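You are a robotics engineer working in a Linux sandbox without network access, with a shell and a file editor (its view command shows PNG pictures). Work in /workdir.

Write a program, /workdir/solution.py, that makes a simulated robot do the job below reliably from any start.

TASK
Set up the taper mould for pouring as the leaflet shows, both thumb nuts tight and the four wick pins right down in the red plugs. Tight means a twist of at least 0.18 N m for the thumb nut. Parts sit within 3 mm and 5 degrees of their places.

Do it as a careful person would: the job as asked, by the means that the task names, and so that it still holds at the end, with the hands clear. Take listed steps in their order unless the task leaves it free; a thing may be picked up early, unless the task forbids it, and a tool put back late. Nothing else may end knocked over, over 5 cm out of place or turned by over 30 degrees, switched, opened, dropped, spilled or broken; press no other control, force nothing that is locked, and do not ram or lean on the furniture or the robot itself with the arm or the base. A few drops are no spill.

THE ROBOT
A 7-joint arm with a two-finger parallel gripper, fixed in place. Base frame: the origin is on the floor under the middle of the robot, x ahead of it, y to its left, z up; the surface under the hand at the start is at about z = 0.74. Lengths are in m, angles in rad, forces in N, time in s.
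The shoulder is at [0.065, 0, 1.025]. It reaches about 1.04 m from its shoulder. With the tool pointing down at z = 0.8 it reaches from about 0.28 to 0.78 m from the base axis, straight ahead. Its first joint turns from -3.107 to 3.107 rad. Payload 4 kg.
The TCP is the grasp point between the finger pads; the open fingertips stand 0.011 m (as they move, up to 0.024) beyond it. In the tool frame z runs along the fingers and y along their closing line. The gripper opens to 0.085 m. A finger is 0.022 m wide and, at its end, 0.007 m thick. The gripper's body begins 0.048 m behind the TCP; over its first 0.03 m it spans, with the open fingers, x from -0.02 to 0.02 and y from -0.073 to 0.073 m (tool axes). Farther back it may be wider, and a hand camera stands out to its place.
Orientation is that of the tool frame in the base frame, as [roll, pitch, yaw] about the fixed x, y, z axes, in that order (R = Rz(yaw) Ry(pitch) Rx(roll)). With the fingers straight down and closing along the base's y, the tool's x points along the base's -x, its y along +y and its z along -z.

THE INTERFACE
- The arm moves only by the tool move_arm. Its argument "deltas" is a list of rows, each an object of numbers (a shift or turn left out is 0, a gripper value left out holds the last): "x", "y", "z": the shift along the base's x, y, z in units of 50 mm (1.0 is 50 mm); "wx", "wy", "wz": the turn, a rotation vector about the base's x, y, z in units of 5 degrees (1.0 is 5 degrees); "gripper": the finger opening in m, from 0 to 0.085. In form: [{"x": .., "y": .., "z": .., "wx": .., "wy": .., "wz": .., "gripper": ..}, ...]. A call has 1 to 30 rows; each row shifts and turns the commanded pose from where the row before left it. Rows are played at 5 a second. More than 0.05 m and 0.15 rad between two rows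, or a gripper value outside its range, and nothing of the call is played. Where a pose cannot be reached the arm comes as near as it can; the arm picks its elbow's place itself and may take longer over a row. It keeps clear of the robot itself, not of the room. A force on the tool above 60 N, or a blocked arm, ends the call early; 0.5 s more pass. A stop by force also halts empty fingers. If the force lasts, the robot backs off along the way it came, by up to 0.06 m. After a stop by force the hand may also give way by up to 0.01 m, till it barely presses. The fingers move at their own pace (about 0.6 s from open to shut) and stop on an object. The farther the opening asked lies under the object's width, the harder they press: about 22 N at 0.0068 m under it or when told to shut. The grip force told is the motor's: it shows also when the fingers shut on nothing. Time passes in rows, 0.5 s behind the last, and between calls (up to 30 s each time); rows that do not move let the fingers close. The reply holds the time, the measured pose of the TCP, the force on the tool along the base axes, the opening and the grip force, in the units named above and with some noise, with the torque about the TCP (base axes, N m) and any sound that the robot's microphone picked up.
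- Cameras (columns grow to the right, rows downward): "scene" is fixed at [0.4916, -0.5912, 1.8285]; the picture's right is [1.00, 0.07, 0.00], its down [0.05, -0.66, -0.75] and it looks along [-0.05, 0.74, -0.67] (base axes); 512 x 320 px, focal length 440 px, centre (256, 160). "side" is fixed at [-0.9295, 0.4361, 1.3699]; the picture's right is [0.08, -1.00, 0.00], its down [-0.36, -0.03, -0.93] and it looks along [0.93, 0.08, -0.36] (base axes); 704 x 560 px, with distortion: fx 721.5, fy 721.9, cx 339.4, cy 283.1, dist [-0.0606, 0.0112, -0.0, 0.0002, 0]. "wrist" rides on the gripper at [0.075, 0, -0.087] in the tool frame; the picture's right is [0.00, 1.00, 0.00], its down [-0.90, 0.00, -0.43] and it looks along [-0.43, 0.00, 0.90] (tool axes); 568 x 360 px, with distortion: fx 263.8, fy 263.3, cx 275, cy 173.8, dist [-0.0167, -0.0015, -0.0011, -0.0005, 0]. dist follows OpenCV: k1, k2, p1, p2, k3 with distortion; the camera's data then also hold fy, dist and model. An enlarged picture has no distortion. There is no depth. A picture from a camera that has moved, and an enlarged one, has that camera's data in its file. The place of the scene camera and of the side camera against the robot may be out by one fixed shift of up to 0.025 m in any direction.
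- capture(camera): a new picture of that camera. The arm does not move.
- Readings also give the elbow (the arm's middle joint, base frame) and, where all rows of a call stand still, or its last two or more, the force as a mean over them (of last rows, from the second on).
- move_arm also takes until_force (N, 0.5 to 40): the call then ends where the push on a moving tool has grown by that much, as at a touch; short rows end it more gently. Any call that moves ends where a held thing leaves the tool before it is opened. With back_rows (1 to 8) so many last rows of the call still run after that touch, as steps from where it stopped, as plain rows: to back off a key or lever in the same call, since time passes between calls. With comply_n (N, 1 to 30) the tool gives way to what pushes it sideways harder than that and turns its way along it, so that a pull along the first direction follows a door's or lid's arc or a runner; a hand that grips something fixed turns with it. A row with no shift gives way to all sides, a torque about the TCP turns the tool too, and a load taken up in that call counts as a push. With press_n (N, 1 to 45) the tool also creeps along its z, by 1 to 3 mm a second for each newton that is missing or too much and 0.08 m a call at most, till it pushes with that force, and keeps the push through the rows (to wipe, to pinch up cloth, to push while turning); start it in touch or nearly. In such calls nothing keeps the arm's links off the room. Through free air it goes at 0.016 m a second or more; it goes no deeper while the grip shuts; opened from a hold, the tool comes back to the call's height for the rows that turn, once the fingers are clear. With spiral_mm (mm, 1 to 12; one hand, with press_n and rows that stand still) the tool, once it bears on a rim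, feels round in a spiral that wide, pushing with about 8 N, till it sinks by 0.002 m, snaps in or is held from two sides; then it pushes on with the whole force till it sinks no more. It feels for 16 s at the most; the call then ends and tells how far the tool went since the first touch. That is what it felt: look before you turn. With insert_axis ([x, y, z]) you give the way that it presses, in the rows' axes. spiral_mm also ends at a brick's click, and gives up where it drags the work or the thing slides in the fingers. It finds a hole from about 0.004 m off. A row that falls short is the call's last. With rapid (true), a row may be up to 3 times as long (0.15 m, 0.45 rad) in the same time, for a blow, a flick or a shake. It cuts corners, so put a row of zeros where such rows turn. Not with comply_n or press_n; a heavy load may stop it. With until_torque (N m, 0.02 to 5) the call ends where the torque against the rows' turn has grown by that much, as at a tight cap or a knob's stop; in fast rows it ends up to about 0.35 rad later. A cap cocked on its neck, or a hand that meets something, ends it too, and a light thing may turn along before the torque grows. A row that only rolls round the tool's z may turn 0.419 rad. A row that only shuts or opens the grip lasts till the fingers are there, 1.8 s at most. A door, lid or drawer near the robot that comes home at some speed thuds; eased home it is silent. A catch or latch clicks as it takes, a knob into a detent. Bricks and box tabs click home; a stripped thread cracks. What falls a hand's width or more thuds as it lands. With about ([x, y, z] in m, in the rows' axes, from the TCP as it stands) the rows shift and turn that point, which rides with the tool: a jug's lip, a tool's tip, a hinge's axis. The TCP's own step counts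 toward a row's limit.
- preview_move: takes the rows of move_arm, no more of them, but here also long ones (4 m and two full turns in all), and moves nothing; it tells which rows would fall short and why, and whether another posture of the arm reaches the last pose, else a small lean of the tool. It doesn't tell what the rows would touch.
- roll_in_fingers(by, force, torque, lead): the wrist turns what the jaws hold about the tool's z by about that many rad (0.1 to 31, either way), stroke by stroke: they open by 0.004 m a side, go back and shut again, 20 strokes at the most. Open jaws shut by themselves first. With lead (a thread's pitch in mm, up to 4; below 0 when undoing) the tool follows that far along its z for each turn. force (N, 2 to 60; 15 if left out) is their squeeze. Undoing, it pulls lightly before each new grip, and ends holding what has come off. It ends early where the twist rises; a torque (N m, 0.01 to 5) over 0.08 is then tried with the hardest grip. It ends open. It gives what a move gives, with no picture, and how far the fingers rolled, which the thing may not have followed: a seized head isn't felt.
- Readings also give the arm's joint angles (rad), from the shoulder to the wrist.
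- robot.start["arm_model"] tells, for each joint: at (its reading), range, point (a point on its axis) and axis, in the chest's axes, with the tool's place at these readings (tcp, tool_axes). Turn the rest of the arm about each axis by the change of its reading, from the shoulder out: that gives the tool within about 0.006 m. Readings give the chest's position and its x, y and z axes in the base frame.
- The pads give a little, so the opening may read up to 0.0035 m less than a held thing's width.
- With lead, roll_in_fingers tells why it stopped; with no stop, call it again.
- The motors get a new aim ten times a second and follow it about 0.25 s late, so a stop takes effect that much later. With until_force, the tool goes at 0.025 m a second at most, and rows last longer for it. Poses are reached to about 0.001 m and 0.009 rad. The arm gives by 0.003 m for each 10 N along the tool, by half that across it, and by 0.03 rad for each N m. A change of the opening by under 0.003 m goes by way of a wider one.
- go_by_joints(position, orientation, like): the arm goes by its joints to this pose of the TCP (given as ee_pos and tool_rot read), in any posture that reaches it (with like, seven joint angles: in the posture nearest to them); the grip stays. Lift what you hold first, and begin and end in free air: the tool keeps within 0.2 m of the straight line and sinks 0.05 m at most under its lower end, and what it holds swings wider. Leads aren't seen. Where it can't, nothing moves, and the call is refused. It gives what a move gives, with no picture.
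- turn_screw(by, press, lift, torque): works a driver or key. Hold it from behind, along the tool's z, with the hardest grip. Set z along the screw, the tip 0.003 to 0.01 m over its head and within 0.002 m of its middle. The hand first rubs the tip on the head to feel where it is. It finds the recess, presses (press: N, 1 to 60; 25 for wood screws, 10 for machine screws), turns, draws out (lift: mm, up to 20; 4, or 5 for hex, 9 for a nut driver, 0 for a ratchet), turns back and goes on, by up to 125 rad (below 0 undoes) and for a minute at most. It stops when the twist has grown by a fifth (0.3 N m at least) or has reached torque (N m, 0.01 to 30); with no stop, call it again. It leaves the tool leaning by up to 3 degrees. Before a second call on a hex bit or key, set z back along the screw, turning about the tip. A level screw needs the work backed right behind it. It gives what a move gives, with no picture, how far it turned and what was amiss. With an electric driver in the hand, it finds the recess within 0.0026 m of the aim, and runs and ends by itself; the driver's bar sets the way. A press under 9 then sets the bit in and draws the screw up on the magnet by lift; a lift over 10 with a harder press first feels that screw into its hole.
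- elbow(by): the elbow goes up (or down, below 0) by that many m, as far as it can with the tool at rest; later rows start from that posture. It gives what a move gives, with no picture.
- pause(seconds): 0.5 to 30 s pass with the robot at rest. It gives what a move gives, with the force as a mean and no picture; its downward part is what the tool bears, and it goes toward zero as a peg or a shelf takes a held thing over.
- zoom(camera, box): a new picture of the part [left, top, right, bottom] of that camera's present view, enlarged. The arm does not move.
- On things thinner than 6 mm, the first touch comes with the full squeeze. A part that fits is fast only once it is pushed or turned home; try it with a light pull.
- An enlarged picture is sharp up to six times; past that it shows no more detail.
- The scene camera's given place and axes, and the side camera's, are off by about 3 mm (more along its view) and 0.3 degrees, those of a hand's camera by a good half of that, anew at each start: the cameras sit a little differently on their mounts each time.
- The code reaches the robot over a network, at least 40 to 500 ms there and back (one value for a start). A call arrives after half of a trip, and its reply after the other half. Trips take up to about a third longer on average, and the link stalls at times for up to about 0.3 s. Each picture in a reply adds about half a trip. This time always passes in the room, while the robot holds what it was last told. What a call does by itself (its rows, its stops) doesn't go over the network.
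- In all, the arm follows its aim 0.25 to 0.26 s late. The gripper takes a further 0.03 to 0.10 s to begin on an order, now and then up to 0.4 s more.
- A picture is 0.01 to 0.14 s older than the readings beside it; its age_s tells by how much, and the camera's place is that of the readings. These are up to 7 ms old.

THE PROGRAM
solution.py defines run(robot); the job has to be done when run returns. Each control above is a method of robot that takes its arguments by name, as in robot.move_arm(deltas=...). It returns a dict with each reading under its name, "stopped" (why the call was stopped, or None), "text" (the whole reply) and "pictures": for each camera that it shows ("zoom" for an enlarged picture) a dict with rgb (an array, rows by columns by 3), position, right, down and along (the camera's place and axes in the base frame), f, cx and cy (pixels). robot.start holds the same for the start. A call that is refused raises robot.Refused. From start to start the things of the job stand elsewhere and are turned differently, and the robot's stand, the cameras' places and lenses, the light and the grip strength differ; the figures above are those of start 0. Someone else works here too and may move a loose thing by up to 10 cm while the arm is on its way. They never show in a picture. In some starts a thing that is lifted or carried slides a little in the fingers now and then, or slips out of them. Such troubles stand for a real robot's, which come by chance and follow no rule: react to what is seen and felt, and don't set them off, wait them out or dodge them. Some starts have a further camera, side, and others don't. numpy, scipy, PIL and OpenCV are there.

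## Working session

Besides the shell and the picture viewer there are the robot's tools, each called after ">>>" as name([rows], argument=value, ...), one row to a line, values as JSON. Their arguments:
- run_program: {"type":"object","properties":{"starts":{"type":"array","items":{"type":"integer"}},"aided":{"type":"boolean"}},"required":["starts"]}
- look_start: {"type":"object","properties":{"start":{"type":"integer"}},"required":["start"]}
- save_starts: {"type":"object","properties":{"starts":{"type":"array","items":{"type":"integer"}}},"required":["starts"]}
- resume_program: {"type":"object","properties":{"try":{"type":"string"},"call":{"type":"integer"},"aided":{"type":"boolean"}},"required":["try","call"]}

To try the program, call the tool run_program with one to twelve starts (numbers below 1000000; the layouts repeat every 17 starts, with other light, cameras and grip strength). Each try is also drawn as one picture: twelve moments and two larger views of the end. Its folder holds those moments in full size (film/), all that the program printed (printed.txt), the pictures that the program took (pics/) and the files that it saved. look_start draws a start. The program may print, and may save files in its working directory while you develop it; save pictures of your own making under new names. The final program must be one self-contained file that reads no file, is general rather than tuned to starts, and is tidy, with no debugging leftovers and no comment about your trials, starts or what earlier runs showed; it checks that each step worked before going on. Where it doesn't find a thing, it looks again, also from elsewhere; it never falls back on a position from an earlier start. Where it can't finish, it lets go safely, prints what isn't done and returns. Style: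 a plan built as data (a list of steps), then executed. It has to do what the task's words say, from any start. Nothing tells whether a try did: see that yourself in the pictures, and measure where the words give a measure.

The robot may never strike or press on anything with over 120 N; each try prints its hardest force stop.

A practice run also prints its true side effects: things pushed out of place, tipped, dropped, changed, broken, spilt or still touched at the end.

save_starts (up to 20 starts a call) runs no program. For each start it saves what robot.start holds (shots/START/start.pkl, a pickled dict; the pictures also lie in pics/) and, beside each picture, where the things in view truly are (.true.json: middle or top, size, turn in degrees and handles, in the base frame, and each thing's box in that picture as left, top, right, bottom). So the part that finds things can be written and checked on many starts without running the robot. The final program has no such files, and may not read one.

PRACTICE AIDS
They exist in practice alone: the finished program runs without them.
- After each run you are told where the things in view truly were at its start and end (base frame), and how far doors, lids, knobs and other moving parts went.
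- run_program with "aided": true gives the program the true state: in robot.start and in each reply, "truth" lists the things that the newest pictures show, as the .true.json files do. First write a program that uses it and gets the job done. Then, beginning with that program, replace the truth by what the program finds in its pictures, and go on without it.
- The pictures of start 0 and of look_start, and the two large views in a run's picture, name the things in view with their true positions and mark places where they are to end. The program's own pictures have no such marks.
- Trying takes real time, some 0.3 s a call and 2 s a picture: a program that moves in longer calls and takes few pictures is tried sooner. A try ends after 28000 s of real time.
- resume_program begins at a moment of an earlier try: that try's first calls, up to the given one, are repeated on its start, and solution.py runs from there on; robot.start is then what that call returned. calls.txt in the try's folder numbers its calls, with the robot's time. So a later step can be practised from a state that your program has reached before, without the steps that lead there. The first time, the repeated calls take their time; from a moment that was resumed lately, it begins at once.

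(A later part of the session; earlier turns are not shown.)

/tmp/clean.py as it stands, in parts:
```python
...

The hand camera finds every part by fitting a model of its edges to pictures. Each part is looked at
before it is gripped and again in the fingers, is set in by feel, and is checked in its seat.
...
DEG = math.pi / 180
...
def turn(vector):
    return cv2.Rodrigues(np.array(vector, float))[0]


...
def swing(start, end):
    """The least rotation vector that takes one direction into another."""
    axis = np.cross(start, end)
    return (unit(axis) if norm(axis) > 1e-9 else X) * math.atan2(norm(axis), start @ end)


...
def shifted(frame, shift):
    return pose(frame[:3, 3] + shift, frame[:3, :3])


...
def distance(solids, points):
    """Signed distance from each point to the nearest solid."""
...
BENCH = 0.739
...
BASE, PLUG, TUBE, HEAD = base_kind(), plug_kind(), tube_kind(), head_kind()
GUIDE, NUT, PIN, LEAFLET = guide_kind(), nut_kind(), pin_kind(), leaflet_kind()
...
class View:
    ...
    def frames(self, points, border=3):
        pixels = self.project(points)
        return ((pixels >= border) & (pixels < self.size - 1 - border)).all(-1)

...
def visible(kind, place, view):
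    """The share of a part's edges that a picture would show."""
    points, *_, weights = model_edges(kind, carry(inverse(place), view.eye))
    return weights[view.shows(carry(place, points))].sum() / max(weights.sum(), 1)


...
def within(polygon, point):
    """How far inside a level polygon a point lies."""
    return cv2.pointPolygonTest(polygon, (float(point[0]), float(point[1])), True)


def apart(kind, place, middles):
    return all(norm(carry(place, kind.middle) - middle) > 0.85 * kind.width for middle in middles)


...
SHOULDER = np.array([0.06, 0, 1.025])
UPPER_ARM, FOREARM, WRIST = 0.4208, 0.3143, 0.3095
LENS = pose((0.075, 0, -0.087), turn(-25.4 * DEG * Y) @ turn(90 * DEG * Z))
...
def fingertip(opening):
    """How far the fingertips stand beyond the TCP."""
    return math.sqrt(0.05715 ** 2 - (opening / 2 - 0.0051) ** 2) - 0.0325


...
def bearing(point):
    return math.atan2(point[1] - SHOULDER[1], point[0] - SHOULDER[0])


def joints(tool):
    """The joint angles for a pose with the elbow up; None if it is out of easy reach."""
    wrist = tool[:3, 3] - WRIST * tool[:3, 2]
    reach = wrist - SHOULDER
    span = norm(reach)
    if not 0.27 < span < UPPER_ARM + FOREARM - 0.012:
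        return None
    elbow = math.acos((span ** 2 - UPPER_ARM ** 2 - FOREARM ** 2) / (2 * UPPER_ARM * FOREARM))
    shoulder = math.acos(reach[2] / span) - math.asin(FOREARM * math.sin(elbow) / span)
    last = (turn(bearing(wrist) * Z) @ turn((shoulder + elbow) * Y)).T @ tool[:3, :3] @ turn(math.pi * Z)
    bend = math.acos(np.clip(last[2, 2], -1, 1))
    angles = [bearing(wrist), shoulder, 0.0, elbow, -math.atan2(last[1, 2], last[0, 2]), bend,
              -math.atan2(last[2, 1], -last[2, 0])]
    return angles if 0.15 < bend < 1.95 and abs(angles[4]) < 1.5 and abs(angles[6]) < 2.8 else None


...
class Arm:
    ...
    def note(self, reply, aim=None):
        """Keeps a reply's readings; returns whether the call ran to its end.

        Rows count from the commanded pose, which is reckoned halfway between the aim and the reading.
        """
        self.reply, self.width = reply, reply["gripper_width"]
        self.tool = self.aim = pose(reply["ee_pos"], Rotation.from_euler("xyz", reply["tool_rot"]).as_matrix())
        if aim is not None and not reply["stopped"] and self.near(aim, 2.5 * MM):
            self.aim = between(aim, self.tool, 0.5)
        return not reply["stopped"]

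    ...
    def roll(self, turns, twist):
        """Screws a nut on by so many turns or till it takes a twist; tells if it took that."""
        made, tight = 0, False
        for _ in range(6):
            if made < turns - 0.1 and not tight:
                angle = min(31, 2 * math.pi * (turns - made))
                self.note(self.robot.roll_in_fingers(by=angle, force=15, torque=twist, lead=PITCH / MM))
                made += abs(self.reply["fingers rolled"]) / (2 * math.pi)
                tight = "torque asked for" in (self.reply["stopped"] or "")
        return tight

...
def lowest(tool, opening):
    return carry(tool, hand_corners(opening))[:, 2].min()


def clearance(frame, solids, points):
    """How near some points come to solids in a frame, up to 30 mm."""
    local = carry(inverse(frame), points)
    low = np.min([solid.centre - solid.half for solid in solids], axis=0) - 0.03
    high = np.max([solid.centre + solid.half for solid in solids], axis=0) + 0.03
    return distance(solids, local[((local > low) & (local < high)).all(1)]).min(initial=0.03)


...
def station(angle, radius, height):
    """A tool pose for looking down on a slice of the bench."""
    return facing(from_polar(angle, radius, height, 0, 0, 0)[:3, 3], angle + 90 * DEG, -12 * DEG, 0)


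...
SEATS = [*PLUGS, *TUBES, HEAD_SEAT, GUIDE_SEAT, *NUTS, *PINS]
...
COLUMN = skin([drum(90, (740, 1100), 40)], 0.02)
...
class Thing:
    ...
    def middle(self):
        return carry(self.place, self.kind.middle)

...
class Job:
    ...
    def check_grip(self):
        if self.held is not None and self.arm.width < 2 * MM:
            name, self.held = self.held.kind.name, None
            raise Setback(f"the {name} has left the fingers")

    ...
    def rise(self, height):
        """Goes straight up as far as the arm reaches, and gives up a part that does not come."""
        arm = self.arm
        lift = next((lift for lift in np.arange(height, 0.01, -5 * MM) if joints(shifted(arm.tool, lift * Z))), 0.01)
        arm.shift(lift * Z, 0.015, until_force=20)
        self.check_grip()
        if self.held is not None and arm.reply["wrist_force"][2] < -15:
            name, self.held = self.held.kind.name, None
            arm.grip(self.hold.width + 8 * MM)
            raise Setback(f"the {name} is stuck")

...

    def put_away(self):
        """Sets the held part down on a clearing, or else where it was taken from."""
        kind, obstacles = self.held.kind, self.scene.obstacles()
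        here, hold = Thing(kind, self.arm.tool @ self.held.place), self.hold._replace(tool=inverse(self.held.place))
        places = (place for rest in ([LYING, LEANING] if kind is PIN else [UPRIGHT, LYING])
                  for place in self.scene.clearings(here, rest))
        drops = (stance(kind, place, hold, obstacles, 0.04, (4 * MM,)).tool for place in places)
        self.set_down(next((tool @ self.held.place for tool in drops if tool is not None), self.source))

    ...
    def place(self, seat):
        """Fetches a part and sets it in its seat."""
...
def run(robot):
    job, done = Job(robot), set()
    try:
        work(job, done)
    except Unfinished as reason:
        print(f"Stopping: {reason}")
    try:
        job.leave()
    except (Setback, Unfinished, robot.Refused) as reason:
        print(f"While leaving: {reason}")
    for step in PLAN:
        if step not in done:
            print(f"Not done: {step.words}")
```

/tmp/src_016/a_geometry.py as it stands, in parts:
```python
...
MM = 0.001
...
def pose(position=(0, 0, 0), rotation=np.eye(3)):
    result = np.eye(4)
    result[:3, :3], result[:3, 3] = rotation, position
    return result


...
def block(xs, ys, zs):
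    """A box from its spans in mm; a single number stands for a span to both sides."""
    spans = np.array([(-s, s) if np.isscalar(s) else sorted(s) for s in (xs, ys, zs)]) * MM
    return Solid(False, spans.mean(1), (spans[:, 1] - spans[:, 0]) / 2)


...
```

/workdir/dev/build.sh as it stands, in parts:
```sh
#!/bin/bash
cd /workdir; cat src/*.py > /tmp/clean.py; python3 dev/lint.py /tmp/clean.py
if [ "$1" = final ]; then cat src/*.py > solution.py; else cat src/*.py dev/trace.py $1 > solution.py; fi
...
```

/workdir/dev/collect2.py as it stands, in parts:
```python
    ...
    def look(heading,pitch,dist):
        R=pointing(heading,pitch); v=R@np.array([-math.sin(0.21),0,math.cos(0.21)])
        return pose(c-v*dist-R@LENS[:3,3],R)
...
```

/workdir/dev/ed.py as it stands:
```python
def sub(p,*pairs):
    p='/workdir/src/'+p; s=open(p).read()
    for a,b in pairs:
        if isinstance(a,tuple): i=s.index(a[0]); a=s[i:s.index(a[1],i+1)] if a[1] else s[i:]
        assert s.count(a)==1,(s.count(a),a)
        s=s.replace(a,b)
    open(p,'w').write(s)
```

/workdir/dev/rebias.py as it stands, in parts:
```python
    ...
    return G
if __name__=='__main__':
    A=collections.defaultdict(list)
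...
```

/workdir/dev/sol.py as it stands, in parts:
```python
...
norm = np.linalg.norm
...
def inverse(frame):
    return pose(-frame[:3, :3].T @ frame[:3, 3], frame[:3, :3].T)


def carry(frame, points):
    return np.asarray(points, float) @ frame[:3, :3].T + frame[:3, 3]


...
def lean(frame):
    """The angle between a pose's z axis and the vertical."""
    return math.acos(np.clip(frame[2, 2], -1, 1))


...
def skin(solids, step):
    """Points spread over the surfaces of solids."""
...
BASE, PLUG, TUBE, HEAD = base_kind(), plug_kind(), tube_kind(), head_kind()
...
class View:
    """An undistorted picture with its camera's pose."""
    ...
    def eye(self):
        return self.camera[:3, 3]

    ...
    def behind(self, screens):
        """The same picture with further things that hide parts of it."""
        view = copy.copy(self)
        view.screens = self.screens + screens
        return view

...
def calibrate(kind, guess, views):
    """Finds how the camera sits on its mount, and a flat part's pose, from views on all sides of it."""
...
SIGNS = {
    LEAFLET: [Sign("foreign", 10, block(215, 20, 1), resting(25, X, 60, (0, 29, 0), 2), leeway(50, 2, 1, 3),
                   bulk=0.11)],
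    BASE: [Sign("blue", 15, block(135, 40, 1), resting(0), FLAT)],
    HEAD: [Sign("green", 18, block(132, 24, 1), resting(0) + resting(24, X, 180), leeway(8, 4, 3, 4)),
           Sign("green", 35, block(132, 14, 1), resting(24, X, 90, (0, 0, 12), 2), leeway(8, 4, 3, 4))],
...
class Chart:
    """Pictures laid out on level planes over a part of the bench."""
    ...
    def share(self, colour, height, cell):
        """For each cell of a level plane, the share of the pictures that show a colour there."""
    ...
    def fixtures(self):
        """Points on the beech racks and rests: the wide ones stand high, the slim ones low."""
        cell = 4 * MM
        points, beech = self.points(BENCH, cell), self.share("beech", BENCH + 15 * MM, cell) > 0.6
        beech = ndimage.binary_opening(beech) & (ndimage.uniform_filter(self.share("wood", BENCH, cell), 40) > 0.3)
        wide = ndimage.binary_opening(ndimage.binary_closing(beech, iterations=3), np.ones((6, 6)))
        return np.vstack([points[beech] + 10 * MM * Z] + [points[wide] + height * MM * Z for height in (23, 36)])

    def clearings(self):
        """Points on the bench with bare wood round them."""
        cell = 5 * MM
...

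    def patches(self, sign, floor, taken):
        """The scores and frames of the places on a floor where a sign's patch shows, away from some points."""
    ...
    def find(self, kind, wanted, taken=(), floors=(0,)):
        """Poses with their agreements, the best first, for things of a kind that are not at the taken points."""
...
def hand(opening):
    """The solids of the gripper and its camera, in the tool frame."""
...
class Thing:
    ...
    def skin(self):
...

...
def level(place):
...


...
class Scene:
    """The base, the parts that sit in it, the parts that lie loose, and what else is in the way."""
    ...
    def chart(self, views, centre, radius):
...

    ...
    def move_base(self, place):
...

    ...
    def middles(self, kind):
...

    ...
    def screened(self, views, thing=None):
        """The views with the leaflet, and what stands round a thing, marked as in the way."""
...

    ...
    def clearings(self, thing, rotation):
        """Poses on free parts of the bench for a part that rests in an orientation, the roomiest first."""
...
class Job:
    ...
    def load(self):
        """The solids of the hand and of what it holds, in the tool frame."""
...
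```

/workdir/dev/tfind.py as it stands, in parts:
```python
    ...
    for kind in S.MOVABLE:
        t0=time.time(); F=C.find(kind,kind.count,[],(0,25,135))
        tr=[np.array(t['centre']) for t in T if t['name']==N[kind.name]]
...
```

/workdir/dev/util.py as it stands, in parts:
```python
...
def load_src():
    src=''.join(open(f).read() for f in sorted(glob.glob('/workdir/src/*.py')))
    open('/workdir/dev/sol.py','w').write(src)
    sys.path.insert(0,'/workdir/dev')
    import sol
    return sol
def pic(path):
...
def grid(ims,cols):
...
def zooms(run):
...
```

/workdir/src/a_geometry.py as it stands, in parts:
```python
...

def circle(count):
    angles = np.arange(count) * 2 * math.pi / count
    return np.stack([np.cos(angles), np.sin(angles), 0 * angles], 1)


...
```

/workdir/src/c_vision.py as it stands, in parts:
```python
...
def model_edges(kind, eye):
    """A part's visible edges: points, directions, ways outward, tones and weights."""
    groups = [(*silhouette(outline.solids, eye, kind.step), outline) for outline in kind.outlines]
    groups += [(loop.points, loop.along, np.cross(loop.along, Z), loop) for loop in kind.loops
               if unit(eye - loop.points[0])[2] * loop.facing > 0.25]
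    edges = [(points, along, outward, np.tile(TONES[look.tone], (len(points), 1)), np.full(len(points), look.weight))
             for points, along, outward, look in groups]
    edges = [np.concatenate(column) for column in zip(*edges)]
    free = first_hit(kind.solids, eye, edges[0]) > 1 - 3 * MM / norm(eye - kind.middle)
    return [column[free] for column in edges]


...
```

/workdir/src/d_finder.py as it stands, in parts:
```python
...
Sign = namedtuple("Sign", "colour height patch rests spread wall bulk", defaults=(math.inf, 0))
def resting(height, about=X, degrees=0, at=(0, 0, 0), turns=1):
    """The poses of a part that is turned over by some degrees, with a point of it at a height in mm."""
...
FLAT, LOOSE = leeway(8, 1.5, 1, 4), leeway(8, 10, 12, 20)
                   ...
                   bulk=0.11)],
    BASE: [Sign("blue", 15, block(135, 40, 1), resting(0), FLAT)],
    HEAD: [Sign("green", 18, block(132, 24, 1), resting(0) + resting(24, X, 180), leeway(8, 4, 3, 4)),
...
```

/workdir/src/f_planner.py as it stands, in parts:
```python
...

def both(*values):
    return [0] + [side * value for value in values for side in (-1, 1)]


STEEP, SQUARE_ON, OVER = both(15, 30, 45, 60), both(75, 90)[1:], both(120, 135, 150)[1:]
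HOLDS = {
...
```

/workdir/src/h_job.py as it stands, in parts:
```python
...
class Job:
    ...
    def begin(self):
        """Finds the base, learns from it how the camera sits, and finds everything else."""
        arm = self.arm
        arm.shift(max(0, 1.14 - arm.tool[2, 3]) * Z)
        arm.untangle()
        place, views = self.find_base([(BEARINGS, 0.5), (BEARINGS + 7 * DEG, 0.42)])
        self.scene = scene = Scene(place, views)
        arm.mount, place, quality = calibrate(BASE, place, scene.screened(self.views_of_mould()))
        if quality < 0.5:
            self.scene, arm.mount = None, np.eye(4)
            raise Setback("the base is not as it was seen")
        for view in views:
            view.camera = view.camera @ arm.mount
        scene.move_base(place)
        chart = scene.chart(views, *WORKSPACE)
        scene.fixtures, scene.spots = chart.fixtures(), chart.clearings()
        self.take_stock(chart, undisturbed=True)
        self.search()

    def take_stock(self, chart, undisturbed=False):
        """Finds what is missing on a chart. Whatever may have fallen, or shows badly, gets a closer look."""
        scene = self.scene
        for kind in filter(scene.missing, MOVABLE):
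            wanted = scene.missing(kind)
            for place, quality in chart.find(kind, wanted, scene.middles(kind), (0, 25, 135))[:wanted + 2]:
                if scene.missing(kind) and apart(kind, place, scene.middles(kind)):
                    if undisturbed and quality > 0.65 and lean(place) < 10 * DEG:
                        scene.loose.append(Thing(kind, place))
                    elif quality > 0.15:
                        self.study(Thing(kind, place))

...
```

View /tmp/show.png

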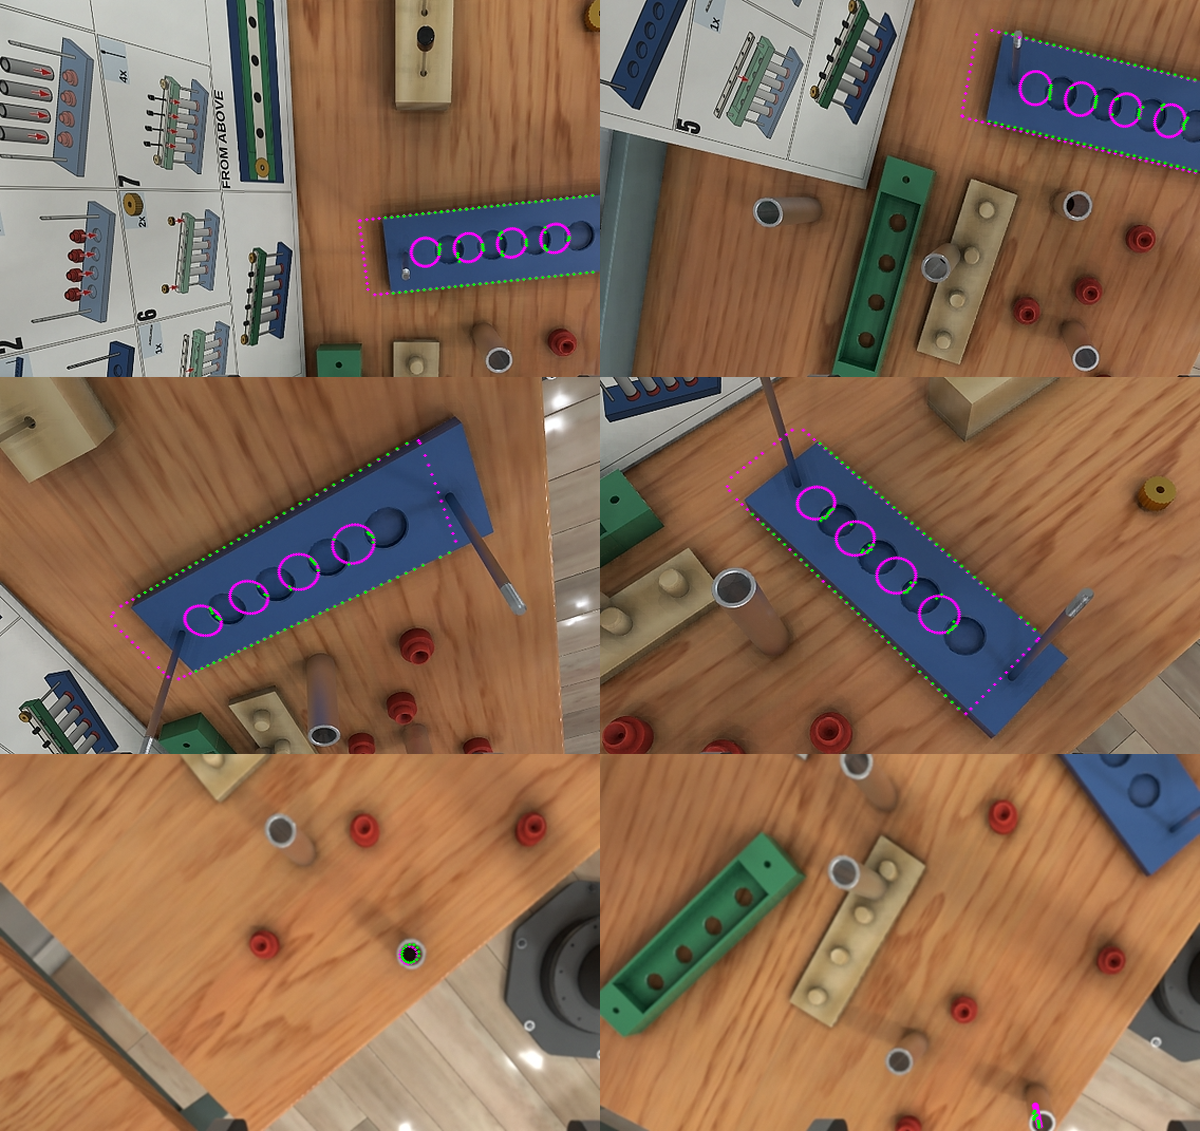

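```bash
cd /workdir/dev && cat > /tmp/v2.py <<'E'
import sys; sys.path.insert(0,'/workdir/dev')
from util import *
S=load_src()
def L(s): return pickle.load(open(sorted(glob.glob(f'/workdir/runs/01[23]_start{s}/log.pkl'))[-1],'rb'))
ims=[]
for s in (59,66):
    T,log=L(s)
    V=[S.View(z).behind([(tool,S.hand(w+.002))]) for t,tool,w,z in log if t=='survey']
    print(len(V),[(v.eye.round(2),round(v.focal)) for v in V[6:9]])
    C=S.Chart(V,*S.WORKSPACE); print([(round(float(a),2),f[:3,3]) for a,f in C.patches(S.SIGNS[S.BASE][0],0,[])],[t['centre'] for t in T if 'base' in t['name']])
    print([(p[:3,3],q) for p,q in C.find(S.BASE,1)])
    ims.append(cv2.cvtColor((C.share('blue',S.BENCH+.015,.0025)*255).astype('u1'),8))
cv2.imwrite('/tmp/show.png',grid(ims,2))
E
python3 /tmp/v2.py
```

```text
10 [(array([ 0.33,  0.42,  1.24]), 429), (array([ 0.18,  0.49,  1.24]), 429), (array([ 0.02,  0.50,  1.24]), 429)]
[(0.64, array([ 0.47,  0.05,  0.74]))] [[0.446, 0.046, 0.817]]
[(array([ 0.47,  0.05,  0.74]), np.float64(0.42246278755074423))]
10 [(array([ 0.56,  0.00,  1.24]), 429), (array([ 0.53, -0.16,  1.24]), 429), (array([ 0.45, -0.31,  1.24]), 429)]
[(0.67, array([ 0.47,  0.08,  0.74]))] [[0.425, 0.063, 0.817]]
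[(array([ 0.47,  0.08,  0.74]), np.float64(0.7486823855755894))]
```

```bash
cd /workdir/dev && python3 - <<'E'
from ed import sub
sub('d_finder.py',("""    BASE: [Sign("blue", 15, block(135, 40, 1), resting(0), FLAT)],""","""    BASE: [Sign("blue", 15, block(135, 40, 1), [pose(x * MM * X) for x in both(15, 30, 45)], FLAT)],"""))
sub('f_planner.py',('''def both(*values):
    return [0] + [side * value for value in values for side in (-1, 1)]


''',''))
sub('a_geometry.py',('''def circle(count):''','''def both(*values):
    return [0] + [side * value for value in values for side in (-1, 1)]


def circle(count):'''))
sub('c_vision.py',('''    edges = [np.concatenate(column) for column in zip(*edges)]
''','''    edges = [np.concatenate(column) for column in zip(*edges)]
    if not kind.round:  # only a bar's short ends tell where it is along its length
        edges[4] = edges[4] * np.where(np.abs(edges[1][:, 1]) > 0.9999, 2.5, 1)
'''))
sub('h_job.py',("            for place, quality in chart.find(kind, wanted, scene.middles(kind), (0, 25, 135))[:wanted + 2]:\n",
"            for place, quality in chart.find(kind, wanted, scene.middles(kind), floors)[:wanted + 2]:\n"),
("""Whatever may have fallen, or shows badly, gets a closer look.\"\"\"
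        scene = self.scene
""","""Whatever may have fallen, or shows badly, gets a closer look.\"\"\"
        scene, floors = self.scene, (0,) if undisturbed else (0, 25, 135)
"""),
("""        if quality < 0.5:
            self.scene, arm.mount""","""        if quality < 0.7:
            self.scene, arm.mount"""))
E
sed -i 's/F=C.find(kind,kind.count,\[\],(0,25,135))/F=C.find(kind,kind.count,[],(0,))/' tfind.py
(python3 tfind.py 51 52 53 59 > /tmp/a.txt 2>&1 & sleep 3; python3 tfind.py 56 57 58 66 > /tmp/b.txt 2>&1; wait); cat /tmp/a.txt /tmp/b.txt | grep -v "plug\|tube"
```

```text
== 52 layout 1 base 0.91 0.96 leaflet True 7025 947 10s
 head    4s 0.37(5,1)
 guide   4s 0.94(2,3)
 nut     1s 0.93(2,0) 0.90(78,0)
 pin     6s 0.89(4,1) 0.84(4,1) 0.76(3,0) 0.68(2,0) | 0.64(644,128) 0.54(640,132)
== 53 layout 2 base 0.91 1.00 leaflet True 6141 922 9s
 head    2s 0.88(2,0)
 guide   4s 0.97(2,3) | 0.60(340,4) 0.55(308,5)
 nut     1s 0.94(126,0) 0.89(2,0)
 pin     1s 0.84(4,1) 0.78(3,1) 0.73(2,1) 0.72(3,1) | 0.31(607,0) 0.23(627,0)
== 59 layout 8 base 0.91 0.99 leaflet True 6853 914 9s
 head    1s 0.94(2,1)
 guide   4s 0.98(3,4)
 nut     1s 0.89(214,0) 0.81(2,0)
 pin     2s 0.93(3,1) 0.88(4,1) 0.87(2,1) 0.86(3,1) | 0.38(363,0) 0.32(420,0)
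== 51 layout 0 base 0.99 1.00 leaflet True 7912 973 10s
 head    2s 0.97(4,0)
 guide   5s 0.96(1,1)
 nut     1s 0.93(2,0) 0.85(141,0)
 pin     7s 0.84(2,0) 0.74(3,0) 0.74(2,0) 0.68(2,1) | 0.68(635,0) 0.59(578,132)
== 57 layout 6 base 1.00 0.98 leaflet True 7465 905 11s
 head    2s 0.98(2,1)
 guide   4s 0.99(3,3)
 nut     1s 0.91(2,0) 0.91(78,0)
 pin     1s 0.90(3,1) 0.85(3,1) 0.81(3,0) 0.80(2,0) | 0.59(542,0) 0.34(434,0)
== 58 layout 7 base 0.97 0.98 leaflet True 8164 992 8s
 head    2s 0.96(4,0)
 guide   4s 0.84(2,2)
 nut     1s 0.85(199,0) 0.78(3,0)
 pin     6s 0.87(4,0) 0.72(2,1) 0.57(2,0) 0.53(186,0) | 0.49(27,132) 0.43(639,123)
== 56 layout 5 base 1.00 0.99 leaflet True 6112 935 10s
 head    3s 0.95(3,1) | 0.28(66,3) 0.28(74,2)
 guide   5s 0.95(2,3)
 nut     5s 0.95(163,0) 0.20(9,90)
 pin     2s 0.86(2,0) 0.85(4,1) 0.83(3,1) 0.75(3,1) | 0.38(450,0) 0.26(519,0)
== 66 layout 15 base 0.97 0.99 leaflet True 7312 998 10s
 head    4s 0.49(10,2) | 0.33(42,89)
 guide   5s 0.99(2,4) | 0.41(20,2) 0.35(137,4)
 nut     1s 0.98(1,0) 0.96(87,0)
 pin     1s 0.90(3,0) 0.88(2,1) 0.84(3,1) 0.79(3,1) | 0.44(670,0) 0.33(614,0)
```

```bash
cd /workdir/dev && cat >> util.py <<'E'

def rview(S,path,w=0.087,mount=None):
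    v=S.View(pic(path)); v=v.behind([(v.camera@S.inverse(S.LENS),S.hand(w))])
    if mount is not None: v.camera=v.camera@mount
    return v
def truth(layout):
    out={}
    for d in glob.glob('/workdir/shots/*'):
        if int(os.path.basename(d))%17==layout:
            for f in glob.glob(d+'/pics/*.true.json'):
                T=json.load(open(f))
                for t in (T if isinstance(T,list) else T.get('things',T)): out[(t['name'],tuple(np.round(t['centre'],2)))]=t
            break
    return list(out.values())
N={'base':'mould base','plug':'tip plug','tube':'mould tube','head':'pouring head','guide':'pin guide','pin':'wick pin','nut':'thumb nut','leaflet':'x'}
E
cat > tfind.py <<'E'
import sys; sys.path.insert(0,'/workdir/dev')
from util import *
import time
S=load_src()
for run in sys.argv[1:]:
    s=int(run.split('start')[1]); T=truth(s%17); t0=time.time(); P=[f for _,f in sorted(zooms(run).items())]
    V=[rview(S,f) for f in P[:28]]
    B,q0=S.Chart(V,*S.WORKSPACE).find(S.BASE,1)[0]
    sc=S.Scene(S.level(B),V)
    m,p,q=S.calibrate(S.BASE,S.level(B),sc.screened([rview(S,f) for f in P[28:33]]))
    for v in V: v.camera=v.camera@m
    sc.move_base(p); C=sc.chart(V,*S.WORKSPACE); sc.fixtures,sc.spots=C.fixtures(),C.clearings()
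    print('==',s,'layout',s%17,'base %.2f %.2f'%(q0,q),'leaflet',sc.leaflet is not None,len(sc.fixtures),len(sc.spots),'%.0fs'%(time.time()-t0))
    things=[]
    for kind in S.MOVABLE:
        t0=time.time(); F=C.find(kind,kind.count,[],(0,))
        tr=[np.array(t['centre']) for t in T if t['name']==N[kind.name]]
        mid=(kind.skin.max(0)+kind.skin.min(0))/2
        err=lambda p:min([1000*np.linalg.norm(S.carry(p,mid)-c) for c in tr]+[999])
        print(' %-7s %.0fs'%(kind.name,time.time()-t0),' '.join('%s%.2f(%.0f,%.0f)'%('| ' if i==kind.count else '',q,err(p),np.degrees(S.lean(p))) for i,(p,q) in enumerate(F[:kind.count+2])))
        things+=[(kind.name,p) for p,q in F[:kind.count]]
    pickle.dump(dict(base=sc.base.place,things=things,fixtures=sc.fixtures,spots=sc.spots,leaflet=sc.leaflet,outline=sc.outline),open(f'/workdir/dev/w{s%17}.pkl','wb'))
E
(python3 tfind.py 016_start57 016_start61 > /tmp/a.txt 2>&1 & sleep 3; python3 tfind.py 016_start68 016_start69 > /tmp/b.txt 2>&1; wait); cat /tmp/a.txt /tmp/b.txt
```

```text
== 57 layout 6 base 0.96 0.97 leaflet True 7426 979 26s
 head    4s 0.96(1,2)
 guide   6s 0.95(3,3) | 0.55(281,5) 0.53(312,2)
 plug    5s 0.93(2,0) 0.88(2,0) 0.85(2,0) 0.83(2,0)
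 nut     4s 0.86(2,0) 0.79(78,1)
 tube    5s 0.89(3,1) 0.84(3,1) 0.82(4,0) 0.75(4,1) | 0.16(108,0) 0.04(218,0)
 pin     21s 0.91(3,1) 0.77(3,1) 0.76(4,1) 0.68(2,1) | 0.43(519,119) 0.38(527,126)
== 61 layout 10 base 0.96 0.98 leaflet True 5668 795 25s
 head    4s 0.99(2,1)
 guide   6s 0.97(2,4) | 0.37(66,1) 0.32(113,1)
 plug    5s 0.96(1,0) 0.95(1,0) 0.92(1,1) 0.91(1,1)
 nut     3s 0.89(2,0) 0.85(74,0)
 tube    4s 0.92(2,0) 0.90(3,0) 0.89(3,0) 0.89(2,0)
 pin     4s 0.90(4,1) 0.88(4,1) 0.85(4,1) 0.82(4,1) | 0.23(555,1) 0.11(815,0)
== 68 layout 0 base 0.93 1.00 leaflet True 9818 1055 24s
 head    3s 0.99(2,0)
 guide   6s 0.98(2,3)
 plug    6s 0.94(1,0) 0.93(1,1) 0.93(2,1) 0.89(1,1)
 nut     3s 0.92(141,0) 0.87(2,0)
 tube    5s 0.94(2,1) 0.90(1,0) 0.90(2,1) 0.89(2,0) | 0.08(252,0)
 pin     4s 0.87(3,1) 0.84(4,1) 0.83(4,1) 0.79(4,1) | 0.38(652,0) 0.29(601,0)
== 69 layout 1 base 0.97 0.98 leaflet True 6197 1026 26s
 head    3s 0.76(3,1)
 guide   7s 0.98(1,3) | 0.46(277,0) 0.40(911,3)
 plug    5s 0.95(2,0) 0.94(2,0) 0.94(2,0) 0.93(2,0)
 nut     4s 0.86(79,0) 0.79(2,1)
 tube    4s 0.91(3,0) 0.91(3,0) 0.84(3,0) 0.83(3,0) | 0.16(629,0)
 pin     3s 0.89(3,1) 0.85(4,1) 0.81(3,1) 0.79(3,1) | 0.28(562,0) 0.24(590,0)
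```

```bash
cd /workdir/dev && cat > fake.py <<'E'
"""Offline stand-in: exact kinematics, stubbed vision, random slips. usage: fake.py layout seed slip [v]"""
import sys; sys.path.insert(0,'/workdir/dev')
from util import *
import time, math, traceback, types
S=types.ModuleType('sol'); sys.modules['sol']=S
exec(compile(''.join(open(f).read() for f in sorted(glob.glob('/workdir/src/*.py'))),'/tmp/clean.py','exec'),S.__dict__)
globals().update({k:v for k,v in S.__dict__.items() if not k.startswith('__') and k not in('run','fit','grid')})
K={k.name:k for k in S.SIGNS}; V=False
def log(*a):
    if V: print(*a,flush=True)
class World:
    class Refused(Exception): pass
    def __init__(s,layout,seed,slip):
        s.rng=np.random.default_rng(seed); s.slip=slip; s.W=W=pickle.load(open(f'/workdir/dev/w{layout}.pkl','rb'))
        s.base=Thing(BASE,W['base']); s.things=[]; s.notes=[]; s.drops=[]
        for k,p in W['things']:
            k=K[k]
            if lean(p)<8*DEG:
                z=p[2,3]-BENCH; p=level(p); p[2,3]+= 0.012 if k is GUIDE else 0.0065 if k is PIN else 0.01 if z>0.006 else 0
            s.things.append(Thing(k,p))
        s.tool=station(0.5,0.45,1.2); s.w=0.085; s.held=None; s.fuse=None; s.clock=0; s.calls=0; s.start=s.reply(); s.twist={}
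        s.start['pictures']={'wrist':dict(f=263.8,cx=275,cy=173.8,rgb=np.zeros((360,568,3),'u1'))}
    def reply(s,stopped=None,**k):
        s.calls+=1
        return {'ee_pos':s.tool[:3,3].copy(),'tool_rot':Rotation.from_matrix(s.tool[:3,:3]).as_euler('xyz'),'gripper_width':s.w,'stopped':stopped,'wrist_force':[0,0,0],'joint angles':joints(s.tool) or [bearing(s.tool[:3,3]),0,0,0,0,0,0],**k}
    def seat_of(s,t,tol=3*MM):
        l=inverse(s.base.place)@t.place; m=carry(l,t.kind.middle)
        if lean(l)<4*DEG or t.kind is TUBE and lean(l)>176*DEG:
            for q in SEATS:
                if q.kind is t.kind and norm(m[:2]-(q.x*MM,0))<tol: return q,(m[2]-t.kind.middle[2])/MM
        return None,None
    def fixed(s):
        P=[s.W['fixtures'],COLUMN]
        if s.W['leaflet'] is not None: P.append(carry(s.W['leaflet'],LEAFLET.skin))
        return np.vstack(P)
    def touch(s,tool,sink):
        if lowest(tool,s.w)<BENCH: return 'bench'
        for t in s.things+[s.base]:
            if t is not s.held and norm(t.middle-tool[:3,3])<0.4 and clearance(tool,hand(round(s.w,4)),t.skin)<-0.7*MM: return t
        if clearance(tool,hand(round(s.w,4)),s.fixed())<-4*MM: return 'fixture'
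        if s.held:
            h=Thing(s.held.kind,tool@s.rel); q,foot=s.seat_of(h)
            if q: return 'seat' if sink and foot<(q.home if q.kind is PIN else q.foot)-0.3 else None
            if sink and h.skin[:,2].min()<BENCH-0.6*MM: return 'rest'
            if norm(h.middle-s.src)>0.06:
                for t in s.things+[s.base]:
                    if t is not s.held and norm(t.middle-h.middle)<0.3 and t.gap(h)<-1.5*MM: return t
    def scatter(s,t,at,radius,keep=False):
        k=t.kind
        for n in range(300):
            r=s.rng.random()
            R=np.eye(3) if r<(0.3 if k.round else 0.85) and k is not PIN else turn(math.pi*X) if r<0.55 and k in(PLUG,NUT) or k is HEAD and r<0.93 else turn(90*DEG*Y) if k.round else turn(90*DEG*X) if k is HEAD else np.eye(3)
            if k is PIN: R=turn(87.7*DEG*Y)
            R=t.place[:3,:3] if keep else turn(s.rng.uniform(0,7)*Z)@R
            c=k.skin@R.T; xy=at[:2]+s.rng.normal(size=2)*radius*(1+n/100)
            new=Thing(k,pose(np.r_[xy-(R@k.middle)[:2],BENCH-c[:,2].min()],R))
            if min(within(s.W['outline'],p) for p in new.corners)>0.005 and all(o.gap(new)>0.5*MM and new.gap(o)>0.5*MM for o in s.things+[s.base] if o is not t) and distance(k.solids,carry(inverse(new.place),s.fixed())).min()>0.002:
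                t.place=new.place; log('   ** now',k.name,(t.middle*1e3).round(),round(lean(t.place)/DEG)); return
        raise RuntimeError('no place')
    def fingers(s,o):
        if s.held:
            if o>s.w:
                t,s.held,s.w=s.held,None,o
                if s.seat_of(t)[0] is None:
                    gap=t.skin[:,2].min()-BENCH
                    if gap>0.014: s.notes.append(f'released {t.kind.name} {gap*1e3:.0f} up')
                    if gap>0.014 or 8<lean(t.place)/DEG<82: s.scatter(t,t.middle,0.01)
            return
        w=o
        if o<s.w:
            for t in s.things:
                l=carry(inverse(s.tool),carry(t.place,skin(t.kind.solids,1.5*MM))) if norm(t.middle-s.tool[:3,3])<0.2 else np.zeros((0,3))
                l=l[(abs(l[:,0])<0.011)&(l[:,2]<0.024)&(l[:,2]>-0.02)&(abs(l[:,1])<s.w/2)]
                if len(l):
                    l=l[l[:,2]<fingertip(min(0.085,np.ptp(l[:,1])))]
                    if len(l) and np.ptp(l[:,1])>w:
                        w=np.ptp(l[:,1]); s.held=t; t.place=shifted(t.place,-(l[:,1].max()+l[:,1].min())/2*s.tool[:3,1]); s.rel=inverse(s.tool)@t.place; s.src=t.middle
                        s.fuse=s.rng.integers(4,30) if s.rng.random()<s.slip else None
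        s.w=w
    def move_arm(s,deltas,until_force=None,**k):
        assert 1<=len(deltas)<=30; s.clock+=0.2*len(deltas)+1
        if s.held is None and s.rng.random()<s.slip/40 and s.tool[2,3]>0.95:
            c=[t for t in s.things if s.seat_of(t)[0] is None and t.kind is not PIN]
            if c: t=c[s.rng.integers(len(c))]; s.drops.append('moved '+t.kind.name); s.scatter(t,t.middle,0.04,True)
        for r in deltas:
            d=np.array([r.get(a,0) for a in 'xyz'])*0.05; w=np.array([r.get(a,0) for a in('wx','wy','wz')])*5*DEG
            assert norm(d)<=0.0501 and norm(w)<=0.1501,(d,w)
            if 'gripper' in r: assert 0<=r['gripper']<=0.085; s.fingers(r['gripper'])
            n=1 if s.tool[2,3]>1.06 else math.ceil(norm(d)/(0.001 if until_force and norm(d)<0.011 else 0.012)) or 1
            for i in range(n if norm(d)+norm(w)>0 else 0):
                new=pose(s.tool[:3,3]+d/n,turn(w/n)@s.tool[:3,:3])
                if norm(new[:3,3]-WRIST*new[:3,2]-SHOULDER)>UPPER_ARM+FOREARM: s.notes.append('reach'); return s.reply('short')
                hit=s.touch(new,d[2]<-1e-5)
                if isinstance(hit,Thing) and s.w==0:
                    q,foot=s.seat_of(hit)
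                    if q and q.kind is PIN and foot>q.home: hit.place=shifted(hit.place,d/n); hit=None
                    elif not q and abs(d[2])<1e-4: hit.place=shifted(hit.place,d/n); hit=None
                    elif until_force: s.dragging=hit; return s.reply('force')
                elif s.w==0 and getattr(s,'dragging',None) and until_force==15 and abs(d[2])<1e-4: s.dragging.place=shifted(s.dragging.place,d/n)
                if hit is not None and not(d[2]>0 and norm(d[:2])<0.3*d[2] and s.touch(s.tool,False)):
                    if hit not in('seat','rest'): s.notes.append(f'hit {hit if isinstance(hit,str) else hit.kind.name} f={until_force} held={s.held and s.held.kind.name}'); log('   **',s.notes[-1],s.tool[:3,3])
                    if until_force or hit in('seat','rest'): return s.reply('force')
                s.tool=new
                if s.held: s.held.place=new@s.rel
            if s.held and s.fuse is not None:
                s.fuse-=1
                if s.fuse<0:
                    t,s.held,s.w=s.held,None,0; s.drops.append(t.kind.name); s.scatter(t,t.middle,0.04); return s.reply('left')
        return s.reply()
    def go_by_joints(s,position,orientation,like): s.tool=pose(position,Rotation.from_euler('xyz',orientation).as_matrix()); return s.reply()
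    def roll_in_fingers(s,by,force,torque,lead):
        t=min((t for t in s.things if t.kind is NUT),key=lambda t:norm(t.middle-s.tool[:3,3])); q,foot=s.seat_of(t)
        room=max(0,foot-141.8)*2*math.pi; a=min(by,15.4,room); d=-a/2/math.pi*MM*Z; t.place=shifted(t.place,d); s.tool=shifted(s.tool,d); s.clock+=4*a+5
        return s.reply('torque asked for' if a==room else None,**{'fingers rolled':a})
    def zoom(s,camera,box):
        assert 0<=box[0]<box[2]<=568 and 0<=box[1]<box[3]<=360,box
        c=s.tool@LENS; k=142/(box[2]-box[0]); s.clock+=0.5
        return s.reply(pictures={'zoom':dict(rgb=np.zeros((90,142,3),'u1'),position=c[:3,3],right=c[:3,0],down=c[:3,1],along=c[:3,2],f=263.8*k,cx=(275-box[0])*k,cy=(173.8-box[1])*k)})
    def shot(s): return [Thing(t.kind,t.place) for t in s.things+[s.base]]
_vi=S.View.__init__
def vinit(v,p): _vi(v,p); v.cam0=v.camera.copy(); v.things=R.shot()
S.View.__init__=vinit
def seen(kind,views):
    out={}
    for v in views:
        F=v.camera@inverse(v.cam0)
        for i,t in enumerate(v.things):
            if t.kind is kind and v.frames(carry(F@t.place,kind.corners)).any() and visible(kind,F@t.place,v)>0.2: out[i]=F@t.place
    return list(out.values())
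def ffit(kind,guess,views,spread,reach):
    for p in sorted(seen(kind,views),key=lambda p:norm(carry(p,kind.middle)-carry(guess,kind.middle)))[:1]:
        c=[p@pose(2*kind.middle,turn(math.pi*X))]*kind.reversible+[p]; p=max(c,key=lambda p:p[:3,2]@guess[:3,2])
        if kind.round: p=pose(p[:3,3],turn(swing(guess[:3,2],p[:3,2]))@guess[:3,:3])
        elif p[:3,0]@guess[:3,0]<0: p=p@pose(rotation=turn(math.pi*Z))
        if norm(carry(p,kind.corners)-carry(guess,kind.corners),axis=1).max()<reach+2*MM: return shifted(p,R.rng.normal(size=3)*0.15*MM),0.9
    return guess,0.1
S.fit=ffit; S.agreement=lambda k,p,v:ffit(k,p,v,0,0)[1]; S.calibrate=lambda k,g,v:(np.eye(4),R.base.place,0.95 if len(v)>2 else 0)
class FChart:
    def __init__(s,views,centre,radius,bench=None): s.views,s.c,s.r=views,np.array(centre[:2]),radius
    def bench_under(s,p): return R.W['outline']
    def fixtures(s): return R.W['fixtures']
    def clearings(s): return R.W['spots']
    def find(s,kind,wanted,taken=(),floors=(0,)):
        if kind is LEAFLET: return [(R.W['leaflet'],0.9)]
        return [(p,0.9) for p in seen(kind,s.views) if apart(kind,p,taken) and abs(carry(p,kind.middle)[:2]-s.c).max()<s.r]
    def examine(s,kind,taken): return (s.find(kind,1,taken)+[(None,0)])[0]
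S.Chart=FChart
CNT={}
def wrap_(n):
    f=getattr(S.Job,n)
    def g(*a,**k):
        CNT[n]=CNT.get(n,0)+1; t=time.time(); log('>',n,*[(x.kind.name,x.x) for x in a if isinstance(x,Seat)],*[(x.kind.name,(x.middle*1e3).round().tolist(),round(lean(x.place)/DEG)) for x in a if isinstance(x,Thing)],*[(round(x.cost,1),round(180-lean(x.pick.tool)/DEG),round(180-lean(x.drop.tool)/DEG)) for x in a if isinstance(x,Transfer)])
        try: return f(*a,**k)
        finally:
            if time.time()-t>8 and n in('stage','put_away'): log('   slow',n,round(time.time()-t))
    setattr(S.Job,n,g)
for n in 'fetch take stage drag put_away recover study screw press'.split(): wrap_(n)
def trial(layout,seed,slip):
    global R; R=World(layout,seed,slip); CNT.clear(); out=[]; t=time.time(); S.print=lambda *a:(out.append(a[0]),log('PRINT',*a))
    try: S.run(R)
    except Exception: out.append('CRASH '+traceback.format_exc()[-700:])
    ok=sum(R.seat_of(t)[0] is not None and abs(R.seat_of(t)[1]-R.seat_of(t)[0].home)<2 for t in R.things)
    print(f'L{layout} s{seed}','OK' if ok==16 else f'FAIL {ok}',f'sim {R.clock:.0f} calls {R.calls} cpu {time.time()-t:.0f}',{k:v for k,v in CNT.items() if k in('stage','drag','put_away','recover')},R.drops,R.notes[:6],[o for o in out if not o.startswith('Not done') and 'left the fingers' not in o][:5],flush=True)
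if __name__=='__main__':
    V=len(sys.argv)>4
    for seed in sys.argv[2].split(','):
        for l in sys.argv[1].split(','): trial(int(l),int(seed),float(sys.argv[3]))
E
ls w*.pkl; timeout 500 python3 fake.py 6 0 0 v
```

```text
w0.pkl
w1.pkl
w10.pkl
w15.pkl
w2.pkl
w5.pkl
w6.pkl
w7.pkl
w8.pkl
> fetch ('plug', -23)
> take ('plug', [338.0, 278.0, 746.0], 0) (np.float64(1.2), 0, 0)
> fetch ('plug', 23)
> take ('plug', [525.0, 52.0, 746.0], 0) (np.float64(1.2), 0, 0)
> fetch ('plug', -69)
> take ('plug', [510.0, 460.0, 746.0], 0) (np.float64(2.3), 0, 0)
> fetch ('plug', 69)
> take ('plug', [582.0, 129.0, 746.0], 0) (np.float64(2.7), 0, 0)
> fetch ('tube', -23)
> take ('tube', [437.0, 91.0, 784.0], 0) (np.float64(0.0), 0, 0)
> fetch ('tube', 23)
> take ('tube', [347.0, 399.0, 784.0], 0) (np.float64(0.0), 0, 0)
> fetch ('tube', -69)
> take ('tube', [478.0, 333.0, 784.0], 0) (np.float64(0.0), 0, 0)
> fetch ('tube', 69)
> stage ('tube', [764.0, 305.0, 784.0], 0)
> take ('tube', [764.0, 305.0, 784.0], 0) (np.float64(1.2), 15, 15)
> take ('tube', [460.0, 430.0, 784.0], 0) (np.float64(0.0), 0, 0)
> fetch ('head', 0)
> take ('head', [642.0, 265.0, 743.0], 0) (np.float64(0.3), 0, 0)
> fetch ('guide', 0)
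> take ('guide', [647.0, -321.0, 755.0], 0) (np.float64(0.6), 0, 0)
> fetch ('nut', -115)
> take ('nut', [467.0, -255.0, 748.0], 0) (np.float64(0.0), 0, 0)
> fetch ('nut', 115)
> take ('nut', [497.0, -326.0, 748.0], 0) (np.float64(2.5), 0, 0)
PRINT thumb nut 2 on its stud: the nut cannot be brought to its seat
> recover
> put_away
> fetch ('nut', 115)
> take ('nut', [440.0, -230.0, 748.0], 0) (np.float64(0.0), 0, 0)
PRINT thumb nut 2 on its stud: the nut cannot be brought to its seat
> recover
> put_away
> fetch ('nut', 115)
> take ('nut', [440.0, -230.0, 748.0], 0) (np.float64(0.0), 0, 0)
PRINT thumb nut 2 on its stud: the nut cannot be brought to its seat
> recover
> put_away
> fetch ('nut', 115)
> take ('nut', [440.0, -230.0, 748.0], 0) (np.float64(0.0), 0, 0)
PRINT thumb nut 2 on its stud: the nut cannot be brought to its seat
> recover
> put_away
> fetch ('nut', 115)
> take ('nut', [440.0, -230.0, 748.0], 0) (np.float64(0.0), 0, 0)
PRINT thumb nut 2 on its stud: the nut cannot be brought to its seat
> recover
> put_away
> fetch ('nut', 115)
> take ('nut', [440.0, -230.0, 748.0], 0) (np.float64(0.0), 0, 0)
PRINT thumb nut 2 on its stud: the nut cannot be brought to its seat
> recover
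> put_away
> fetch ('nut', 115)
> take ('nut', [440.0, -230.0, 748.0], 0) (np.float64(0.0), 0, 0)
PRINT thumb nut 2 on its stud: the nut cannot be brought to its seat
> recover
> put_away
> fetch ('nut', 115)
> take ('nut', [440.0, -230.0, 748.0], 0) (np.float64(0.0), 0, 0)
PRINT thumb nut 2 on its stud: the nut cannot be brought to its seat
> recover
> put_away
> fetch ('nut', 115)
> take ('nut', [440.0, -230.0, 748.0], 0) (np.float64(0.0), 0, 0)
PRINT thumb nut 2 on its stud: the nut cannot be brought to its seat
> recover
> put_away
> fetch ('nut', 115)
> take ('nut', [440.0, -230.0, 748.0], 0) (np.float64(0.0), 0, 0)
PRINT thumb nut 2 on its stud: the nut cannot be brought to its seat
> recover
> put_away
> fetch ('nut', 115)
> take ('nut', [440.0, -230.0, 748.0], 0) (np.float64(0.0), 0, 0)
PRINT thumb nut 2 on its stud: the nut cannot be brought to its seat
> recover
> put_away
> fetch ('nut', 115)
> take ('nut', [440.0, -230.0, 748.0], 0) (np.float64(0.0), 0, 0)
PRINT thumb nut 2 on its stud: the nut cannot be brought to its seat
> recover
> put_away
> fetch ('nut', 115)
> take ('nut', [440.0, -230.0, 748.0], 0) (np.float64(0.0), 0, 0)
PRINT thumb nut 2 on its stud: the mould has been disturbed
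> recover
> put_away
PRINT thumb nut 2 on its stud: the arm did not get there
> recover
PRINT thumb nut 2 on its stud: the arm did not get there
> recover
PRINT thumb nut 2 on its stud: the arm did not get there
> recover
PRINT thumb nut 2 on its stud: the arm did not get there
> recover
PRINT thumb nut 2 on its stud: the arm did not get there
> recover
PRINT thumb nut 2 on its stud: the arm did not get there
> recover
PRINT thumb nut 2 on its stud: the arm did not get there
> recover
PRINT thumb nut 2 on its stud: the arm did not get there
> recover
PRINT thumb nut 2 on its stud: the arm did not get there
> recover
PRINT thumb nut 2 on its stud: the arm did not get there
> recover
PRINT thumb nut 2 on its stud: the arm did not get there
> recover
PRINT thumb nut 2 on its stud: the arm did not get there
> recover
PRINT thumb nut 2 on its stud: the arm did not get there
PRINT Stopping: too much has gone wrong
PRINT Not done: thumb nut 2 on its stud
PRINT Not done: thumb nut 2 snug
PRINT Not done: thumb nut 1 snug
PRINT Not done: thumb nut 2 tight
PRINT Not done: thumb nut 1 tight
PRINT Not done: thumb nut 2 still tight
PRINT Not done: wick pin 1 through the guide
PRINT Not done: wick pin 1 right down in its plug
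PRINT Not done: wick pin 2 through the guide
PRINT Not done: wick pin 2 right down in its plug
PRINT Not done: wick pin 3 through the guide
PRINT Not done: wick pin 3 right down in its plug
PRINT Not done: wick pin 4 through the guide
PRINT Not done: wick pin 4 right down in its plug
PRINT Not done: the whole mould looked over
L6 s0 FAIL 11 sim 3250 calls 1230 cpu 353 {'stage': 1, 'recover': 25, 'put_away': 13} [] [] ['thumb nut 2 on its stud: the nut cannot be brought to its seat', 'thumb nut 2 on its stud: the nut cannot be brought to its seat', 'thumb nut 2 on its stud: the nut cannot be brought to its seat', 'thumb nut 2 on its stud: the nut cannot be brought to its seat', 'thumb nut 2 on its stud: the nut cannot be brought to its seat']
```

```bash
cd /workdir/dev && cat > /tmp/d1.py <<'E'
import sys; sys.path.insert(0,'/workdir/dev')
import fake; from fake import *
fake.V=True
_lih=S.Job.look_in_hand
def lih(s):
    r=_lih(s)
    if not r: print('look failed',s.held.place)
    return r
S.Job.look_in_hand=lih
_ap=S.Job.approach
def ap(s,seat):
    try: return _ap(s,seat)
    except S.Setback as e:
        tb=e.__traceback__.tb_next.tb_frame.f_locals; print(tb['drop'].cost,tb['drop'].tool,joints(tb['drop'].tool),joints(tb['tool']),tb['tool'],clearance(tb['tool'], hand(s.hold.width + 8 * MM), tb['obstacles'])); raise SystemExit
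S.Job.approach=ap
trial(6,0,0)
E
timeout 500 python3 /tmp/d1.py | tail -14
```

```text
> take ('tube', [478.0, 333.0, 784.0], 0) (np.float64(0.0), 0, 0)
> fetch ('tube', 69)
> stage ('tube', [764.0, 305.0, 784.0], 0)
> take ('tube', [764.0, 305.0, 784.0], 0) (np.float64(1.2), 15, 15)
> take ('tube', [460.0, 430.0, 784.0], 0) (np.float64(0.0), 0, 0)
> fetch ('head', 0)
> take ('head', [642.0, 265.0, 743.0], 0) (np.float64(0.3), 0, 0)
> fetch ('guide', 0)
> take ('guide', [647.0, -321.0, 755.0], 0) (np.float64(0.6), 0, 0)
> fetch ('nut', -115)
> take ('nut', [467.0, -255.0, 748.0], 0) (np.float64(0.0), 0, 0)
> fetch ('nut', 115)
> take ('nut', [497.0, -326.0, 748.0], 0) (np.float64(2.5), 0, 0)
L6 s0 FAIL 11 sim 752 calls 325 cpu 75 {'stage': 1} [] [] ['CRASH }")\n    ^^^^^^^^^^^^^^^\n  File "/tmp/clean.py", line 1811, in work\n    upset = False\n        ^^^^^^^^^\n  File "/tmp/clean.py", line 1711, in place\n    self.let_go()\n           ~~~~^^\n  File "/tmp/clean.py", line 1711, in <genexpr>\n    self.let_go()\n    \n  File "/tmp/d1.py", line 14, in ap\n    tb=e.__traceback__.tb_next.tb_frame.f_locals; print(tb[\'drop\'].cost,tb[\'drop\'].tool,joints(tb[\'drop\'].tool),joints(tb[\'tool\']),tb[\'tool\'],clearance(tb[\'tool\'], hand(s.hold.width + 8 * MM), tb[\'obstacles\'])); raise SystemExit\n                                                                                                                       ~~^^^^^^^^\nKeyError: "local variable \'\'tool\'\' is not defined"\n']
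```

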